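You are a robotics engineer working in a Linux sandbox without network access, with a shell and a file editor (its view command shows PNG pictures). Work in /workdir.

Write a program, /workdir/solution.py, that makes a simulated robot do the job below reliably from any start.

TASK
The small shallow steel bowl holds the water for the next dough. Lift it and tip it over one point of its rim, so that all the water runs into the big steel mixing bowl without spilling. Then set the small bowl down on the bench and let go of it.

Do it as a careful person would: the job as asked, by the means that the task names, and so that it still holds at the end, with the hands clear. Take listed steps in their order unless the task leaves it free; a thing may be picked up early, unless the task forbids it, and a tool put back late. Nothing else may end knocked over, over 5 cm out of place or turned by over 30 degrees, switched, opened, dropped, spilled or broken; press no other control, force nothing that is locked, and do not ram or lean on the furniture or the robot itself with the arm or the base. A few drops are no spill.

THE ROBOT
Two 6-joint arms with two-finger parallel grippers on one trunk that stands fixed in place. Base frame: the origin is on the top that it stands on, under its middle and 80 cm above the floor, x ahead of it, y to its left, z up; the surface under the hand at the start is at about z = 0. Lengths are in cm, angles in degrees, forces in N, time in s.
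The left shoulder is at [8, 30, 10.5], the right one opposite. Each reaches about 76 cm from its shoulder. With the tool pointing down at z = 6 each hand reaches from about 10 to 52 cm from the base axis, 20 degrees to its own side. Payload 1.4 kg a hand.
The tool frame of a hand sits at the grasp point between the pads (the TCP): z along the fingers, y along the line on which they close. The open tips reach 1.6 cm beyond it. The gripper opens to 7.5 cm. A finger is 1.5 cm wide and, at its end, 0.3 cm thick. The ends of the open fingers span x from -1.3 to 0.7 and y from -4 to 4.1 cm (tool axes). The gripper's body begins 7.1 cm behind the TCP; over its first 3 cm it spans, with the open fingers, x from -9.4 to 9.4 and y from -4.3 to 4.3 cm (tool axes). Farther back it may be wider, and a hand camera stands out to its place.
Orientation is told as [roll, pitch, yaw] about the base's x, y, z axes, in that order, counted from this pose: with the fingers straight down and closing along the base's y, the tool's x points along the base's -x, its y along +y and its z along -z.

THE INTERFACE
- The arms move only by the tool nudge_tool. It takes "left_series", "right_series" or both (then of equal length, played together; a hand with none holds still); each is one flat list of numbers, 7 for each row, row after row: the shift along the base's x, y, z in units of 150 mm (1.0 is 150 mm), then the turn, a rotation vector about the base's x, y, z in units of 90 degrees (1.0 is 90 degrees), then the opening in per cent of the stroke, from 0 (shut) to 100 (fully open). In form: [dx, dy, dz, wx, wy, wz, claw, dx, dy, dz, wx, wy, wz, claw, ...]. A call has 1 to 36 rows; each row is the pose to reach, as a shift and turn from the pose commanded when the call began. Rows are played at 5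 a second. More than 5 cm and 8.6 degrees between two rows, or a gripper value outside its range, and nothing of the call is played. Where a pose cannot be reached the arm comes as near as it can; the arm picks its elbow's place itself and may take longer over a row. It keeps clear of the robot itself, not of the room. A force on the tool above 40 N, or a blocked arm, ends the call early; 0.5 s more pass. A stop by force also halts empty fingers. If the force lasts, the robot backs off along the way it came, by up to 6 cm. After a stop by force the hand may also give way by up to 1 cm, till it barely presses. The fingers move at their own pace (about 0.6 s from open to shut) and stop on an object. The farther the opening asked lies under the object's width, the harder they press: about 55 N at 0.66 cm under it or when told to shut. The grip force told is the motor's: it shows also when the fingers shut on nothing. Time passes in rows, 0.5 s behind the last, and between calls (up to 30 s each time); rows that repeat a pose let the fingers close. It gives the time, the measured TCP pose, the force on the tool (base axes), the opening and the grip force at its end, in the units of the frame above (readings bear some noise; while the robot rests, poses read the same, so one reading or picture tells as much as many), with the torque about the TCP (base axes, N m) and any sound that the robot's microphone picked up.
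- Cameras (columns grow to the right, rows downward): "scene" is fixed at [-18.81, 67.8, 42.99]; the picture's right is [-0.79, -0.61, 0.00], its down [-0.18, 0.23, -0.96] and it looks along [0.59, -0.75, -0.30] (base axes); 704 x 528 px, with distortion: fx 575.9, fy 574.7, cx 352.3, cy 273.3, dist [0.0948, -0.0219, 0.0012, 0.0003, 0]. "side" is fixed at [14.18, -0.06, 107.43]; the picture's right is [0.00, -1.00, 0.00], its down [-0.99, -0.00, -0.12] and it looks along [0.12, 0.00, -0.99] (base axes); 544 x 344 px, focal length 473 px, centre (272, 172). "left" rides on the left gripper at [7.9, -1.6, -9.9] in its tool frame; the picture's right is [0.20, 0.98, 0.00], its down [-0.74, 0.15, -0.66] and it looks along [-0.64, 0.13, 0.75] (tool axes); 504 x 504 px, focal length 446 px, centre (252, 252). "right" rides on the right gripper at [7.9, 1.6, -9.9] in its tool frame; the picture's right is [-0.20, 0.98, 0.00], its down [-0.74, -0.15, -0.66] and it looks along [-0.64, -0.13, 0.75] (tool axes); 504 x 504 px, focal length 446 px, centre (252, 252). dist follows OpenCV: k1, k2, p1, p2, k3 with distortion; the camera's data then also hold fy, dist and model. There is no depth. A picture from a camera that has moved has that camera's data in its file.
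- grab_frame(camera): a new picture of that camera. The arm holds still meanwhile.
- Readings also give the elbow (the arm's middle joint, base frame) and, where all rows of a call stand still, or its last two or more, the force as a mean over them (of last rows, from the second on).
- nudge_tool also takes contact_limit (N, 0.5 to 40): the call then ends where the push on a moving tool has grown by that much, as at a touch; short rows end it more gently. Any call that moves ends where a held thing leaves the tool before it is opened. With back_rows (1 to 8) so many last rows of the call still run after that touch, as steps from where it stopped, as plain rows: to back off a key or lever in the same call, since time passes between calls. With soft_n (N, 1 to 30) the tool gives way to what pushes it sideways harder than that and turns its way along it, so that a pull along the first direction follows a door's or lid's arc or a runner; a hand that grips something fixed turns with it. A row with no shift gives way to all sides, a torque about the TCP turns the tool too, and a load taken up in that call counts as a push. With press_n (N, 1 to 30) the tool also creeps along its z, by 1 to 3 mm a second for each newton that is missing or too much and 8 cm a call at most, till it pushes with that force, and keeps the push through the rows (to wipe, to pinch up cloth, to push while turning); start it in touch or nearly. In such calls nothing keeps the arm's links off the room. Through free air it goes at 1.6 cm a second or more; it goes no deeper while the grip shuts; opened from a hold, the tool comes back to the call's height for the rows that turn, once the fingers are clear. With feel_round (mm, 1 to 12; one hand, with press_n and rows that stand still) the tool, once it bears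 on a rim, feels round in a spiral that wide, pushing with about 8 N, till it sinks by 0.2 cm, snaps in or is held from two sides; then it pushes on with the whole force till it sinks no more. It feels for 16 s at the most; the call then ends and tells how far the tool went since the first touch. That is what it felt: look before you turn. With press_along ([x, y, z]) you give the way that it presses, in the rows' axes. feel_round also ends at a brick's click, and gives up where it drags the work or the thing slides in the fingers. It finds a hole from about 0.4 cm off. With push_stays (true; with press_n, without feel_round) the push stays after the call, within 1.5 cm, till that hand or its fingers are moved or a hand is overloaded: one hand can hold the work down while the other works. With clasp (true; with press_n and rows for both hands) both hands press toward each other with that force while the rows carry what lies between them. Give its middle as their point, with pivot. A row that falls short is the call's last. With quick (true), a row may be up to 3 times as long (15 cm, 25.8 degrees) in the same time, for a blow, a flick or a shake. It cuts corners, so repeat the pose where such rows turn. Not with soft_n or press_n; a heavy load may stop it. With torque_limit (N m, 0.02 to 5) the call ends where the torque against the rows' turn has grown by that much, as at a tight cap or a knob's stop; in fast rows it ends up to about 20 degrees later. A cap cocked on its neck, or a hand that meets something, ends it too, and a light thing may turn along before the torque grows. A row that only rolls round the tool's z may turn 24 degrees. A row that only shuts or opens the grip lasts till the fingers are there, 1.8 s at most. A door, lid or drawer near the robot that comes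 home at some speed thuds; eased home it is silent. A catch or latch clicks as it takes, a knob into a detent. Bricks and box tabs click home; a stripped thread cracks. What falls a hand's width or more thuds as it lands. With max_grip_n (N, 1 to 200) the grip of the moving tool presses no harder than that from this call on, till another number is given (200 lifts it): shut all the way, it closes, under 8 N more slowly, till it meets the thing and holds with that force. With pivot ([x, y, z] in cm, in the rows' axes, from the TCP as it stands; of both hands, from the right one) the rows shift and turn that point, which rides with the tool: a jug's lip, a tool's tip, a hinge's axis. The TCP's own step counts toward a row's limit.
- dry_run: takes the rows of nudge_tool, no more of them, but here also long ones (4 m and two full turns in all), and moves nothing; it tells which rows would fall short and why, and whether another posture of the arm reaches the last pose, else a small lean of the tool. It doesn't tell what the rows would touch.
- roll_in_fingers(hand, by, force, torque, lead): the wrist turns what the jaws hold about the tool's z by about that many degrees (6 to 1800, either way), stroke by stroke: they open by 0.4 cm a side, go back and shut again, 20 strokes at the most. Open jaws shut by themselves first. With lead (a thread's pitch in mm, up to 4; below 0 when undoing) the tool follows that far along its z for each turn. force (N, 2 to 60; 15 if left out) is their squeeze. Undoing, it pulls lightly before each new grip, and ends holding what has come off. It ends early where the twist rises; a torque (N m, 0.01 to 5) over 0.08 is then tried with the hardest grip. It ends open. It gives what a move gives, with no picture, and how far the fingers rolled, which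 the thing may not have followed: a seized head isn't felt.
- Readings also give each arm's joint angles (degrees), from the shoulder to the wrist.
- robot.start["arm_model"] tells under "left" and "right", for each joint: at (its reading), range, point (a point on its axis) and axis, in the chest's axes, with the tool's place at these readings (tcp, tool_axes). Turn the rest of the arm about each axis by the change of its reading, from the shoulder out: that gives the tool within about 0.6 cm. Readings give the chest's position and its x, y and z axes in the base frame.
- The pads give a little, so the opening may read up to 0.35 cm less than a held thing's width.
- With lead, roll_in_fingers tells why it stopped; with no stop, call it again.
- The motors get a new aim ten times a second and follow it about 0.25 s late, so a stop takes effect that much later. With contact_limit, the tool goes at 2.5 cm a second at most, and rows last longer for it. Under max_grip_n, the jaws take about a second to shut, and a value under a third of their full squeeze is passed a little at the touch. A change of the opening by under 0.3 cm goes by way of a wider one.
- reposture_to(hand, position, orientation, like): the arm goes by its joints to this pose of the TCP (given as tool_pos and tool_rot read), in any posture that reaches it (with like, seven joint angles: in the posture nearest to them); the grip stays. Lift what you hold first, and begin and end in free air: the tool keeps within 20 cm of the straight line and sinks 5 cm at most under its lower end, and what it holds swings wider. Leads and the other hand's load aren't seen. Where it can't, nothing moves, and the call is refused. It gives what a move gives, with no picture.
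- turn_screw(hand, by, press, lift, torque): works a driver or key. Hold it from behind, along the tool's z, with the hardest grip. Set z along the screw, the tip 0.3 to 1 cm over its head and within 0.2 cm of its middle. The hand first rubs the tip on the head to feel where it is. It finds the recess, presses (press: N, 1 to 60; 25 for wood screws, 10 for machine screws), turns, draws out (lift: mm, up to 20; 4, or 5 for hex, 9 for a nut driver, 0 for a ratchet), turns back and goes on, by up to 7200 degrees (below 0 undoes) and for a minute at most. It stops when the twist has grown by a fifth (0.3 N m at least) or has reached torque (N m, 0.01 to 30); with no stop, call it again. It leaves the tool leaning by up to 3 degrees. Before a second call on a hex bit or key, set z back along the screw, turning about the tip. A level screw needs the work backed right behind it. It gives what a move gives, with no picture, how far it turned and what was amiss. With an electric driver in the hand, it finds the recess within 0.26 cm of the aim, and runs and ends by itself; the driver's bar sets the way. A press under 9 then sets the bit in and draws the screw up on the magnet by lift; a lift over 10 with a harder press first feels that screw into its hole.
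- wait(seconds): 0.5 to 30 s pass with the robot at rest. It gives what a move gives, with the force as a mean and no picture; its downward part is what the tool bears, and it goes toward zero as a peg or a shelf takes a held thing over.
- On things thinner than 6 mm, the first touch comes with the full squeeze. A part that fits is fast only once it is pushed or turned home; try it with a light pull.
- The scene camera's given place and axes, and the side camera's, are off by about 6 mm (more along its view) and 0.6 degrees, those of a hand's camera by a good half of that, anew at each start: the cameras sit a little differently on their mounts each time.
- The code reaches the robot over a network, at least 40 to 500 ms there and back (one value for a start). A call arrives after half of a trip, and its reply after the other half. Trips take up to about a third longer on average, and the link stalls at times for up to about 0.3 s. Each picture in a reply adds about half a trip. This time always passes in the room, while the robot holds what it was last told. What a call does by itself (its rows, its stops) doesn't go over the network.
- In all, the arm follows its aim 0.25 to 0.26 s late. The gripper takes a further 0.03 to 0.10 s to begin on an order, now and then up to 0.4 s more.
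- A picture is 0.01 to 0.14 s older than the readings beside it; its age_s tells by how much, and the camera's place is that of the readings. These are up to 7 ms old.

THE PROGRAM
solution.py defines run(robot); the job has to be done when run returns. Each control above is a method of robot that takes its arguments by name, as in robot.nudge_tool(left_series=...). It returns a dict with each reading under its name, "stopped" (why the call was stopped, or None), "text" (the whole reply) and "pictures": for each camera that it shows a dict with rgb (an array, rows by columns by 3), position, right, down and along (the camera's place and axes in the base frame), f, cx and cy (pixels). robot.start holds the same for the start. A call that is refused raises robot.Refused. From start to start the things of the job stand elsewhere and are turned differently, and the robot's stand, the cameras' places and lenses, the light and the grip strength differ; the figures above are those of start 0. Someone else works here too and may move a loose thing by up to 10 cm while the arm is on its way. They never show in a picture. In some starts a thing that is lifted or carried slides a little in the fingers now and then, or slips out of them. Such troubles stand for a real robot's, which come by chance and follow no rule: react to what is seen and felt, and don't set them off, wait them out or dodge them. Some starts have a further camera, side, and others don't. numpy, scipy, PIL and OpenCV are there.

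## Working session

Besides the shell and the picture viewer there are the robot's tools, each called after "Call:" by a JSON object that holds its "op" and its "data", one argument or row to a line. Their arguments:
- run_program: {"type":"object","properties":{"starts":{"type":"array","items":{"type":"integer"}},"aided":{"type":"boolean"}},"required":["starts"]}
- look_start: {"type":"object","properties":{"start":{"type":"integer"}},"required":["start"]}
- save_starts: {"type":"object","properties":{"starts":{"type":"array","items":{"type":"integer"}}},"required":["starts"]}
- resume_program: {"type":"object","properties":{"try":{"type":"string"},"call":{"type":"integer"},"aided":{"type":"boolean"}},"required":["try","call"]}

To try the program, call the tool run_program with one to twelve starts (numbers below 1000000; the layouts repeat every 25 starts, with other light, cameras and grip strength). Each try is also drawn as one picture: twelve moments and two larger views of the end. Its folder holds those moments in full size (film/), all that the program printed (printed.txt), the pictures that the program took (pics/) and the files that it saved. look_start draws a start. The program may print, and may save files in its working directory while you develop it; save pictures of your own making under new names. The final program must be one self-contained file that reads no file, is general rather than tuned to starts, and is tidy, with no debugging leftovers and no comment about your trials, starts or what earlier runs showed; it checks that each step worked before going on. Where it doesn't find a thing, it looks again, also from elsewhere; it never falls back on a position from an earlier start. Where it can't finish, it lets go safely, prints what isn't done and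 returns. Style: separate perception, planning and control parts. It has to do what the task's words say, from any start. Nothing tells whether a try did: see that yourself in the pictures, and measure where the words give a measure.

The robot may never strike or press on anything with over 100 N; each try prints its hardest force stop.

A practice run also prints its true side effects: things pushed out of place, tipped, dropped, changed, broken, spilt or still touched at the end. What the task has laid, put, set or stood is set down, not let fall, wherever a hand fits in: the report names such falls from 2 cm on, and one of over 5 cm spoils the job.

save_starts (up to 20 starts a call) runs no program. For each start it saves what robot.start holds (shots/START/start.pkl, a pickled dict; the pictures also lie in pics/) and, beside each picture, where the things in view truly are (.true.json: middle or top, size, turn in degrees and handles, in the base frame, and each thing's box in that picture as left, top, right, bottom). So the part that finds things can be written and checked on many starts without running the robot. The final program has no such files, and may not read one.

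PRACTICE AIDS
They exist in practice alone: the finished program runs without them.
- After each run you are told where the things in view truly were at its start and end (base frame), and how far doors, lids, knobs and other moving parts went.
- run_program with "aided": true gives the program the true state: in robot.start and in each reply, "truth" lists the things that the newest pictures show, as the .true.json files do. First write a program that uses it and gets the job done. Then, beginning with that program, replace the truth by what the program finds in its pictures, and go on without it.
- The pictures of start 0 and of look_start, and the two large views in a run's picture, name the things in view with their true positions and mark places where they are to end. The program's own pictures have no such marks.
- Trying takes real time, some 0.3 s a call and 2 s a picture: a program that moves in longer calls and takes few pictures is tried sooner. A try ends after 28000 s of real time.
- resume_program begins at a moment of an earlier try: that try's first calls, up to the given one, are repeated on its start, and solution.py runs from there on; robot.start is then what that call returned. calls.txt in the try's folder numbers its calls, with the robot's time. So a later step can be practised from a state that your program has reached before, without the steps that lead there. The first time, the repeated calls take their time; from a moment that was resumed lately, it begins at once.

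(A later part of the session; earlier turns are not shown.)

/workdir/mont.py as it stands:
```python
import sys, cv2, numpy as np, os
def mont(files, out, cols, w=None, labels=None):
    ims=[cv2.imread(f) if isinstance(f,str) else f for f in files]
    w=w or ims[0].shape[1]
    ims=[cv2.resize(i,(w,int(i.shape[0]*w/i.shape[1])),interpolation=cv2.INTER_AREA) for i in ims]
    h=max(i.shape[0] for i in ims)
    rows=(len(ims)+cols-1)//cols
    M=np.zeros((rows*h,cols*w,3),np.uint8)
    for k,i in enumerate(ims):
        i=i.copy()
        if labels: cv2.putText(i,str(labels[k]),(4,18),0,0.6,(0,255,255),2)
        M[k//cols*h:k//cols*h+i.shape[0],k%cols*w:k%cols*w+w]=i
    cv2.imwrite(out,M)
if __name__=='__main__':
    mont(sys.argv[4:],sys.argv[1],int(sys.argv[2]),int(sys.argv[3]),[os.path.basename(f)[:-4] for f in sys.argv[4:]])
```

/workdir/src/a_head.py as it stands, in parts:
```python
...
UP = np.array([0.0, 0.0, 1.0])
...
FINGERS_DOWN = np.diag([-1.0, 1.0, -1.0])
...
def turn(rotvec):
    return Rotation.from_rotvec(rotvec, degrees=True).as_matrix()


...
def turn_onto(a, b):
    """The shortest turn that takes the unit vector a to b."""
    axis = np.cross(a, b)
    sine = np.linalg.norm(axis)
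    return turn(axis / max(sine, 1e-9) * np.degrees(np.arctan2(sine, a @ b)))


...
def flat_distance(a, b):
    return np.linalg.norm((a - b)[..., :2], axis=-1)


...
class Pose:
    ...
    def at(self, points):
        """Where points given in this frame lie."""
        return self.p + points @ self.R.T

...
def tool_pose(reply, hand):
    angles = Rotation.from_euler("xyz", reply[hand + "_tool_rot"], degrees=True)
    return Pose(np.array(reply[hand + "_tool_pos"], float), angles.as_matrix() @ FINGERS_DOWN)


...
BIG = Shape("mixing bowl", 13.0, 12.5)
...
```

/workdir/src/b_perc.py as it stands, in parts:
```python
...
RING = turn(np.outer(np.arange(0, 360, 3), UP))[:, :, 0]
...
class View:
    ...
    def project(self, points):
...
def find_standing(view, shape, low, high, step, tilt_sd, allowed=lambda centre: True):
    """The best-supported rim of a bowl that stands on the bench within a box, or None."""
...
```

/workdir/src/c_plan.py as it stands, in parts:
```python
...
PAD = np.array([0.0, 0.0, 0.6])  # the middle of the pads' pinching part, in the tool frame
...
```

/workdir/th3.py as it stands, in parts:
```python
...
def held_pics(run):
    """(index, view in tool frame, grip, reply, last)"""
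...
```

View /workdir/v/a.png

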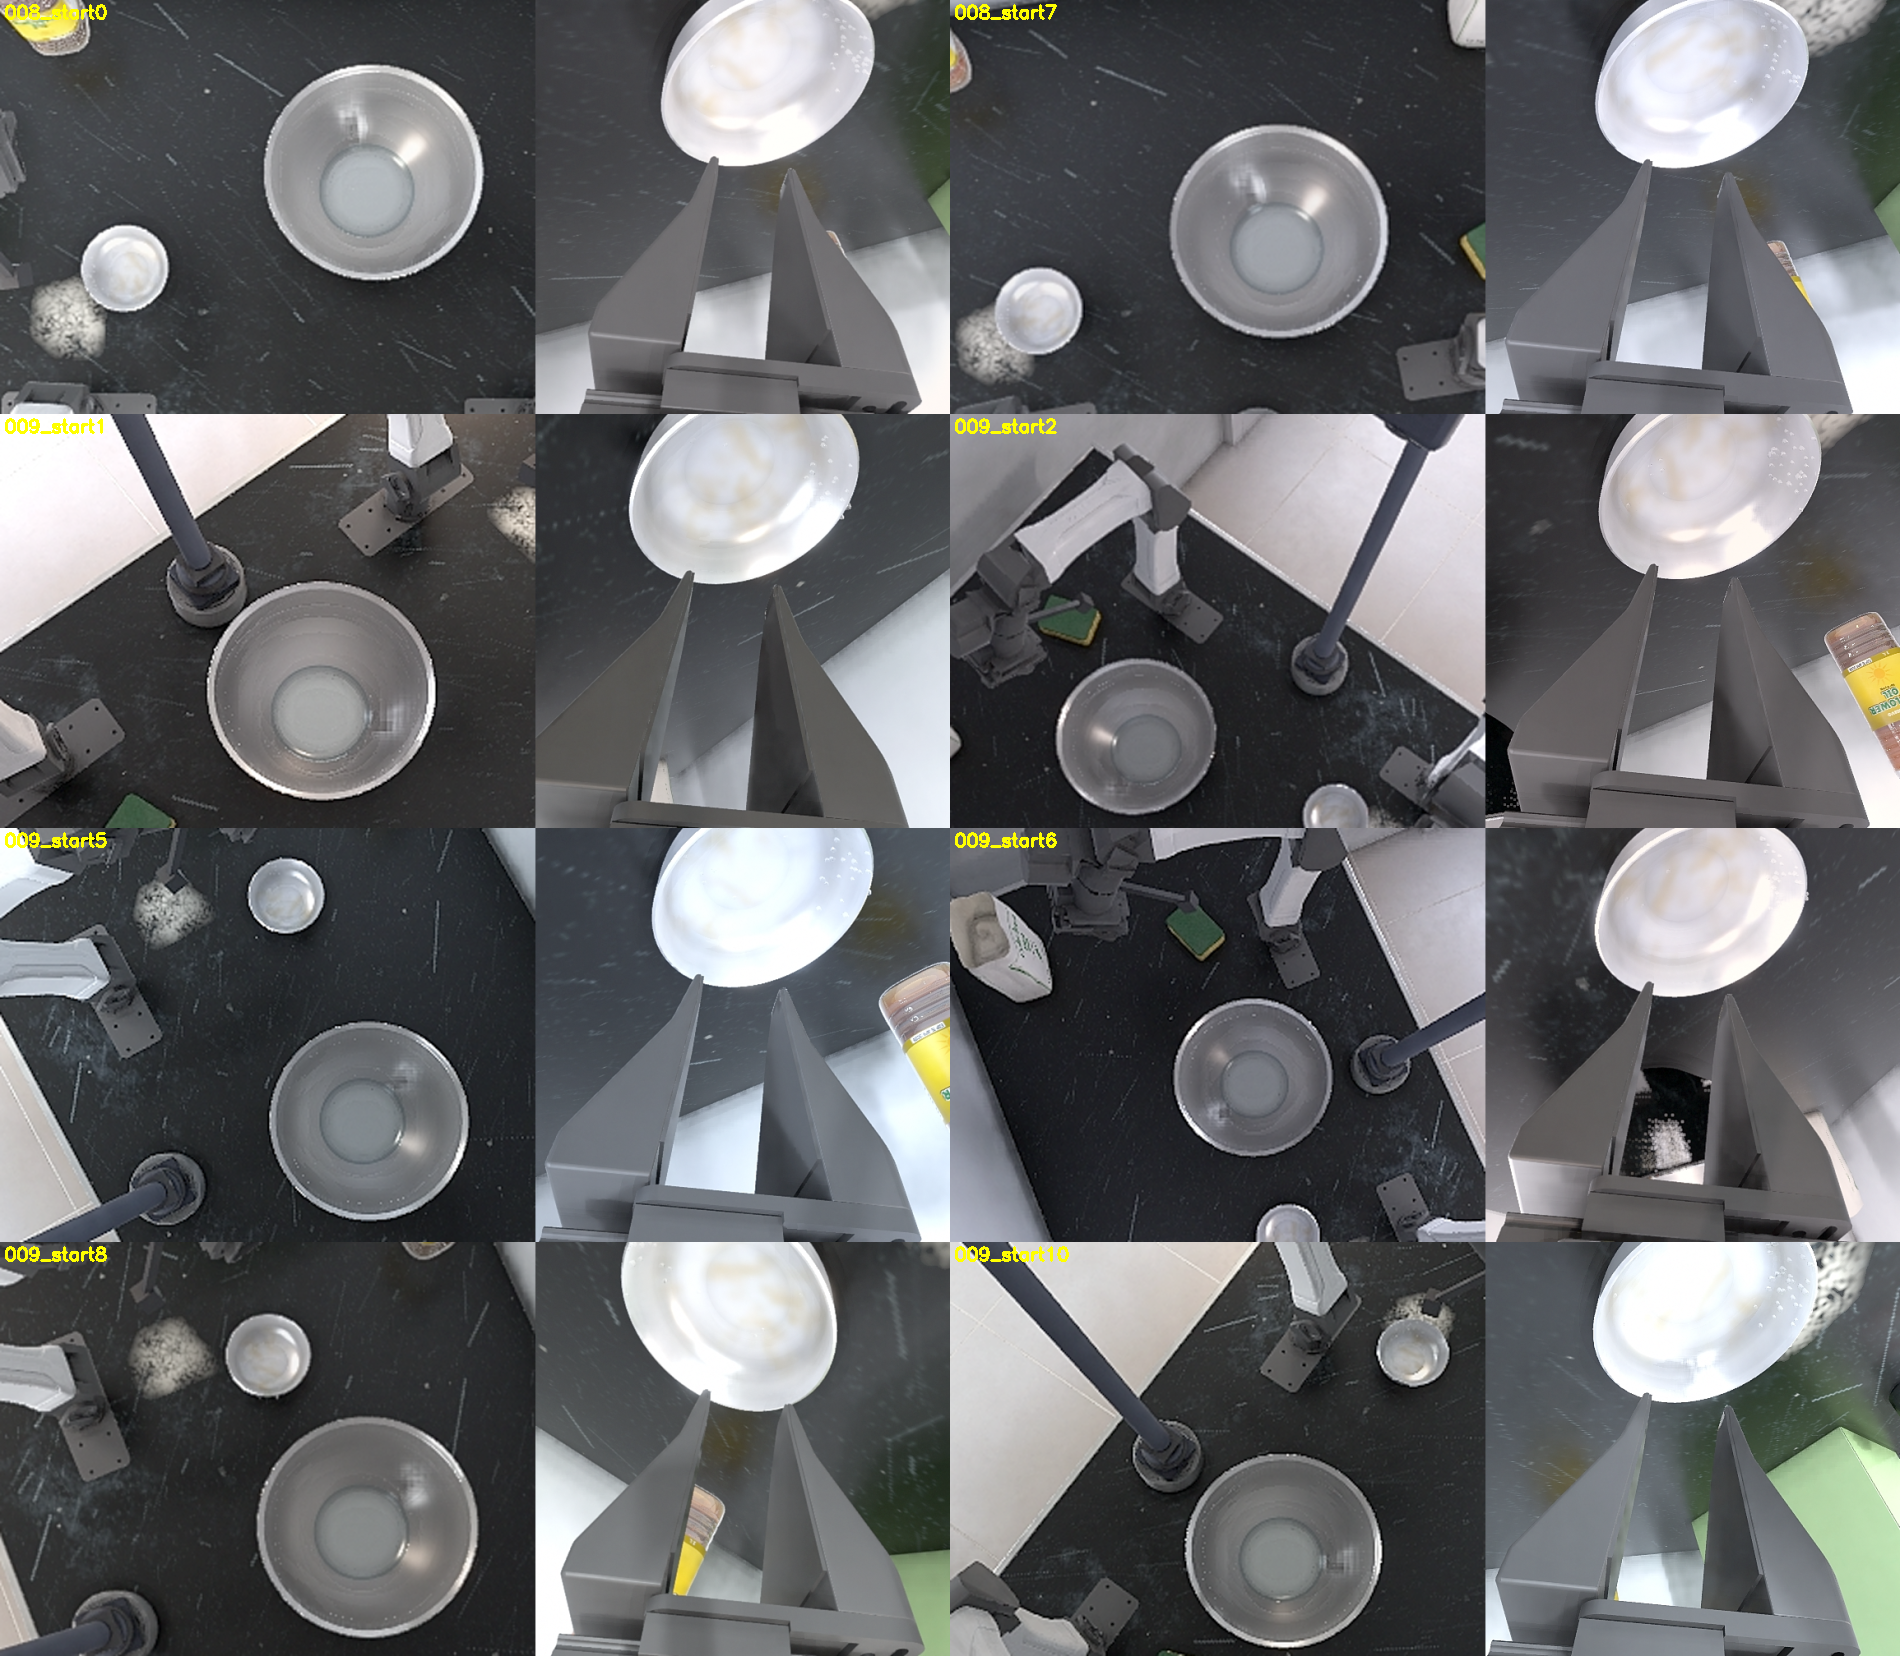

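```bash
cd /workdir && cat > tb.py <<'EOF'
from th3 import *
import th3
for d,a in ((0.8,19),(1.6,22),(1.9,23)):
    W=turn([0,a,0]);P=np.array([5.3,0,0])-d*W[:,2]
    for side in (1,-1):
        for lean in (24,30,36):
            axes=W@turn(-90*side*UP)@FINGERS_DOWN@turn([0,-lean,0]);H=Pose(P-axes@PAD,axes)
            print(d,side,lean,'cam',H.at(np.array([7.9,-1.6,-9.9])),'tips',H.at(np.array([[-0.46,0,1.73],[0.78,0,1.6]])).ravel(),'open tips z',H.at(np.array([[-0.46,1.8,1.73],[0.78,1.8,1.6],[-0.46,-1.8,1.73],[0.78,-1.8,1.6]]))[:,2])
ims=[];lab=[]
for run in sorted(glob.glob('runs/00[89]_*')):
    for i,v,g,o,last in held_pics(run):
        tr={t['name'][:5]:t for t in o['truth']}
        if 'small' in tr and tr['small']['tilt']<20 and flat_distance(np.array(tr['small']['centre']),np.array(tr['steel']['centre']))<10:
            v.pose=tool_pose(last,'left')@v.pose
            c=np.array(tr['steel']['centre']);c[2]=12.5
            for off in ((0,0,0),(7,7,0),(-7,7,0)):
                p=c+off
                r=find_standing(v,BIG,p-13,p+13,0.6,3.0)
                print(run,i,off,r and (r.centre-c,r.axis,round(r.support,2)))
            im=np.ascontiguousarray(o['pictures']['left']['rgb'][:,:,::-1])
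            if r:
                for q in v.project(r.centre+13*RING@turn_onto(UP,r.axis).T): cv2.circle(im,tuple(((np.clip(q,-999,999)-0.5)*16).astype(int)),32,(0,0,255),-1,cv2.LINE_AA,4)
            ims.append(im);lab.append(run[5:]);break
mont(ims,'v/a.png',4,450,labels=lab)
EOF
python3 tb.py
```

```text
0.8 1 24 cam [ 5.6  11.49  5.8 ] tips [ 4.76 -0.88 -1.56  4.64  0.31 -1.92] open tips z [-2.14 -2.51 -0.97 -1.33]
0.8 1 30 cam [ 5.2  12.09  4.63] tips [ 4.8  -0.96 -1.46  4.63  0.18 -1.94] open tips z [-2.05 -2.53 -0.88 -1.36]
0.8 1 36 cam [ 4.78 12.56  3.41] tips [ 4.83 -1.04 -1.37  4.63  0.04 -1.95] open tips z [-1.95 -2.54 -0.78 -1.37]
0.8 -1 24 cam [  8.63 -11.49   4.75] tips [ 4.76  0.88 -1.56  4.64 -0.31 -1.92] open tips z [-0.97 -1.33 -2.14 -2.51]
0.8 -1 30 cam [  8.23 -12.09   3.59] tips [ 4.8   0.96 -1.46  4.63 -0.18 -1.94] open tips z [-0.88 -1.36 -2.05 -2.53]
0.8 -1 36 cam [  7.81 -12.56   2.36] tips [ 4.83  1.04 -1.37  4.63 -0.04 -1.95] open tips z [-0.78 -1.37 -1.95 -2.54]
1.6 1 24 cam [ 5.61 11.49  5.03] tips [ 4.38 -0.88 -2.27  4.24  0.31 -2.62] open tips z [-2.94 -3.3  -1.59 -1.95]
1.6 1 30 cam [ 5.14 12.09  3.88] tips [ 4.42 -0.96 -2.18  4.23  0.18 -2.65] open tips z [-2.85 -3.32 -1.5  -1.97]
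1.6 1 36 cam [ 4.66 12.56  2.69] tips [ 4.46 -1.04 -2.08  4.23  0.04 -2.66] open tips z [-2.75 -3.33 -1.41 -1.98]
1.6 -1 24 cam [  8.57 -11.49   3.83] tips [ 4.38  0.88 -2.27  4.24 -0.31 -2.62] open tips z [-1.59 -1.95 -2.94 -3.3 ]
1.6 -1 30 cam [  8.11 -12.09   2.69] tips [ 4.42  0.96 -2.18  4.23 -0.18 -2.65] open tips z [-1.5  -1.97 -2.85 -3.32]
1.6 -1 36 cam [  7.63 -12.56   1.49] tips [ 4.46  1.04 -2.08  4.23 -0.04 -2.66] open tips z [-1.41 -1.98 -2.75 -3.33]
1.9 1 24 cam [ 5.58 11.49  4.75] tips [ 4.23 -0.88 -2.53  4.08  0.31 -2.88] open tips z [-3.23 -3.59 -1.82 -2.18]
1.9 1 30 cam [ 5.09 12.09  3.61] tips [ 4.27 -0.96 -2.44  4.07  0.18 -2.91] open tips z [-3.14 -3.61 -1.73 -2.2 ]
1.9 1 36 cam [ 4.59 12.56  2.42] tips [ 4.31 -1.04 -2.34  4.06  0.04 -2.92] open tips z [-3.04 -3.62 -1.64 -2.21]
1.9 -1 24 cam [  8.52 -11.49   3.5 ] tips [ 4.23  0.88 -2.53  4.08 -0.31 -2.88] open tips z [-1.82 -2.18 -3.23 -3.59]
1.9 -1 30 cam [  8.04 -12.09   2.36] tips [ 4.27  0.96 -2.44  4.07 -0.18 -2.91] open tips z [-1.73 -2.2  -3.14 -3.61]
1.9 -1 36 cam [  7.54 -12.56   1.17] tips [ 4.31  1.04 -2.34  4.06 -0.04 -2.92] open tips z [-1.64 -2.21 -3.04 -3.62]
runs/008_start0 41 (0, 0, 0) (array([ 11.35, -14.17,   0.09]), array([-0.01,  0.03,  1.  ]), np.float64(0.33))
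runs/008_start0 41 (7, 7, 0) (array([ 0.98,  0.36, -0.02]), array([-0.01, -0.  ,  1.  ]), np.float64(0.2))
runs/008_start0 41 (-7, 7, 0) (array([ 0.99,  0.35, -0.01]), array([-0.01, -0.  ,  1.  ]), np.float64(0.2))
runs/008_start4 20 (0, 0, 0) (array([  8.95, -11.19,  -0.08]), array([0.01, 0.02, 1.  ]), np.float64(0.21))
runs/008_start4 20 (7, 7, 0) (array([ 0.18, -1.9 ,  0.58]), array([-0.05,  0.03,  1.  ]), np.float64(0.19))
runs/008_start4 20 (-7, 7, 0) (array([ 0.22, -1.92,  0.61]), array([-0.05,  0.04,  1.  ]), np.float64(0.18))
runs/008_start7 20 (0, 0, 0) (array([-0.67, -2.85,  0.49]), array([-0.03,  0.06,  1.  ]), np.float64(0.17))
runs/008_start7 20 (7, 7, 0) (array([-0.67, -3.01, -0.18]), array([0.03, 0.02, 1.  ]), np.float64(0.12))
runs/008_start7 20 (-7, 7, 0) (array([-0.68, -3.07, -0.18]), array([0.03, 0.01, 1.  ]), np.float64(0.12))
runs/009_start1 20 (0, 0, 0) (array([-1.19, -2.36,  0.28]), array([0.01, 0.04, 1.  ]), np.float64(0.19))
runs/009_start1 20 (7, 7, 0) (array([-1.23, -2.64,  0.22]), array([-0.  ,  0.04,  1.  ]), np.float64(0.2))
runs/009_start1 20 (-7, 7, 0) (array([-1.25, -2.7 ,  0.21]), array([-0.  ,  0.04,  1.  ]), np.float64(0.21))
runs/009_start10 20 (0, 0, 0) (array([ 0.45, -1.17,  0.3 ]), array([-0.01,  0.  ,  1.  ]), np.float64(0.24))
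runs/009_start10 20 (7, 7, 0) (array([ 0.45, -1.21,  0.28]), array([-0.01,  0.  ,  1.  ]), np.float64(0.24))
runs/009_start10 20 (-7, 7, 0) (array([ 0.47, -1.3 ,  0.24]), array([-0.02,  0.  ,  1.  ]), np.float64(0.24))
runs/009_start19 23 (0, 0, 0) (array([11.23, -6.34, -0.61]), array([0.07, 0.05, 1.  ]), np.float64(0.28))
runs/009_start19 23 (7, 7, 0) (array([11.06, -6.1 , -0.48]), array([0.07, 0.05, 1.  ]), np.float64(0.27))
runs/009_start19 23 (-7, 7, 0) (array([ 5.84, -6.54, -0.09]), array([-0.03,  0.03,  1.  ]), np.float64(0.18))
runs/009_start2 20 (0, 0, 0) (array([ 0.63, -9.67, -0.09]), array([-0.02,  0.02,  1.  ]), np.float64(0.19))
runs/009_start2 20 (7, 7, 0) (array([ 0.81,  0.8 , -0.38]), array([ 0.02, -0.04,  1.  ]), np.float64(0.18))
runs/009_start2 20 (-7, 7, 0) (array([ 2.61, -2.8 , -0.25]), array([ 0.02, -0.01,  1.  ]), np.float64(0.12))
runs/009_start3 20 (0, 0, 0) (array([1.19, 0.67, 0.14]), array([-0.03, -0.02,  1.  ]), np.float64(0.19))
runs/009_start3 20 (7, 7, 0) (array([1.19, 0.64, 0.12]), array([-0.03, -0.02,  1.  ]), np.float64(0.19))
runs/009_start3 20 (-7, 7, 0) (array([1.19, 0.66, 0.12]), array([-0.02, -0.02,  1.  ]), np.float64(0.19))
runs/009_start5 22 (0, 0, 0) (array([  3.98, -14.8 ,  -0.01]), array([0.05, 0.02, 1.  ]), np.float64(0.33))
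runs/009_start5 22 (7, 7, 0) (array([-0.08, -0.62,  0.09]), array([0.  , 0.01, 1.  ]), np.float64(0.19))
runs/009_start5 22 (-7, 7, 0) (array([ 0.97, -5.16, -0.16]), array([-0., -0.,  1.]), np.float64(0.11))
runs/009_start6 22 (0, 0, 0) (array([-0.75, -3.23,  0.16]), array([-0.02,  0.02,  1.  ]), np.float64(0.22))
runs/009_start6 22 (7, 7, 0) (array([-0.76, -3.27,  0.15]), array([-0.02,  0.02,  1.  ]), np.float64(0.21))
runs/009_start6 22 (-7, 7, 0) (array([-0.76, -3.38,  0.09]), array([-0.03,  0.02,  1.  ]), np.float64(0.21))
runs/009_start8 22 (0, 0, 0) (array([ 0.05,  0.44, -0.65]), array([ 0.03, -0.04,  1.  ]), np.float64(0.18))
runs/009_start8 22 (7, 7, 0) (array([ 0.01,  0.47, -0.64]), array([ 0.03, -0.04,  1.  ]), np.float64(0.17))
runs/009_start8 22 (-7, 7, 0) (array([ 0.01,  0.47, -0.63]), array([ 0.03, -0.04,  1.  ]), np.float64(0.17))
```

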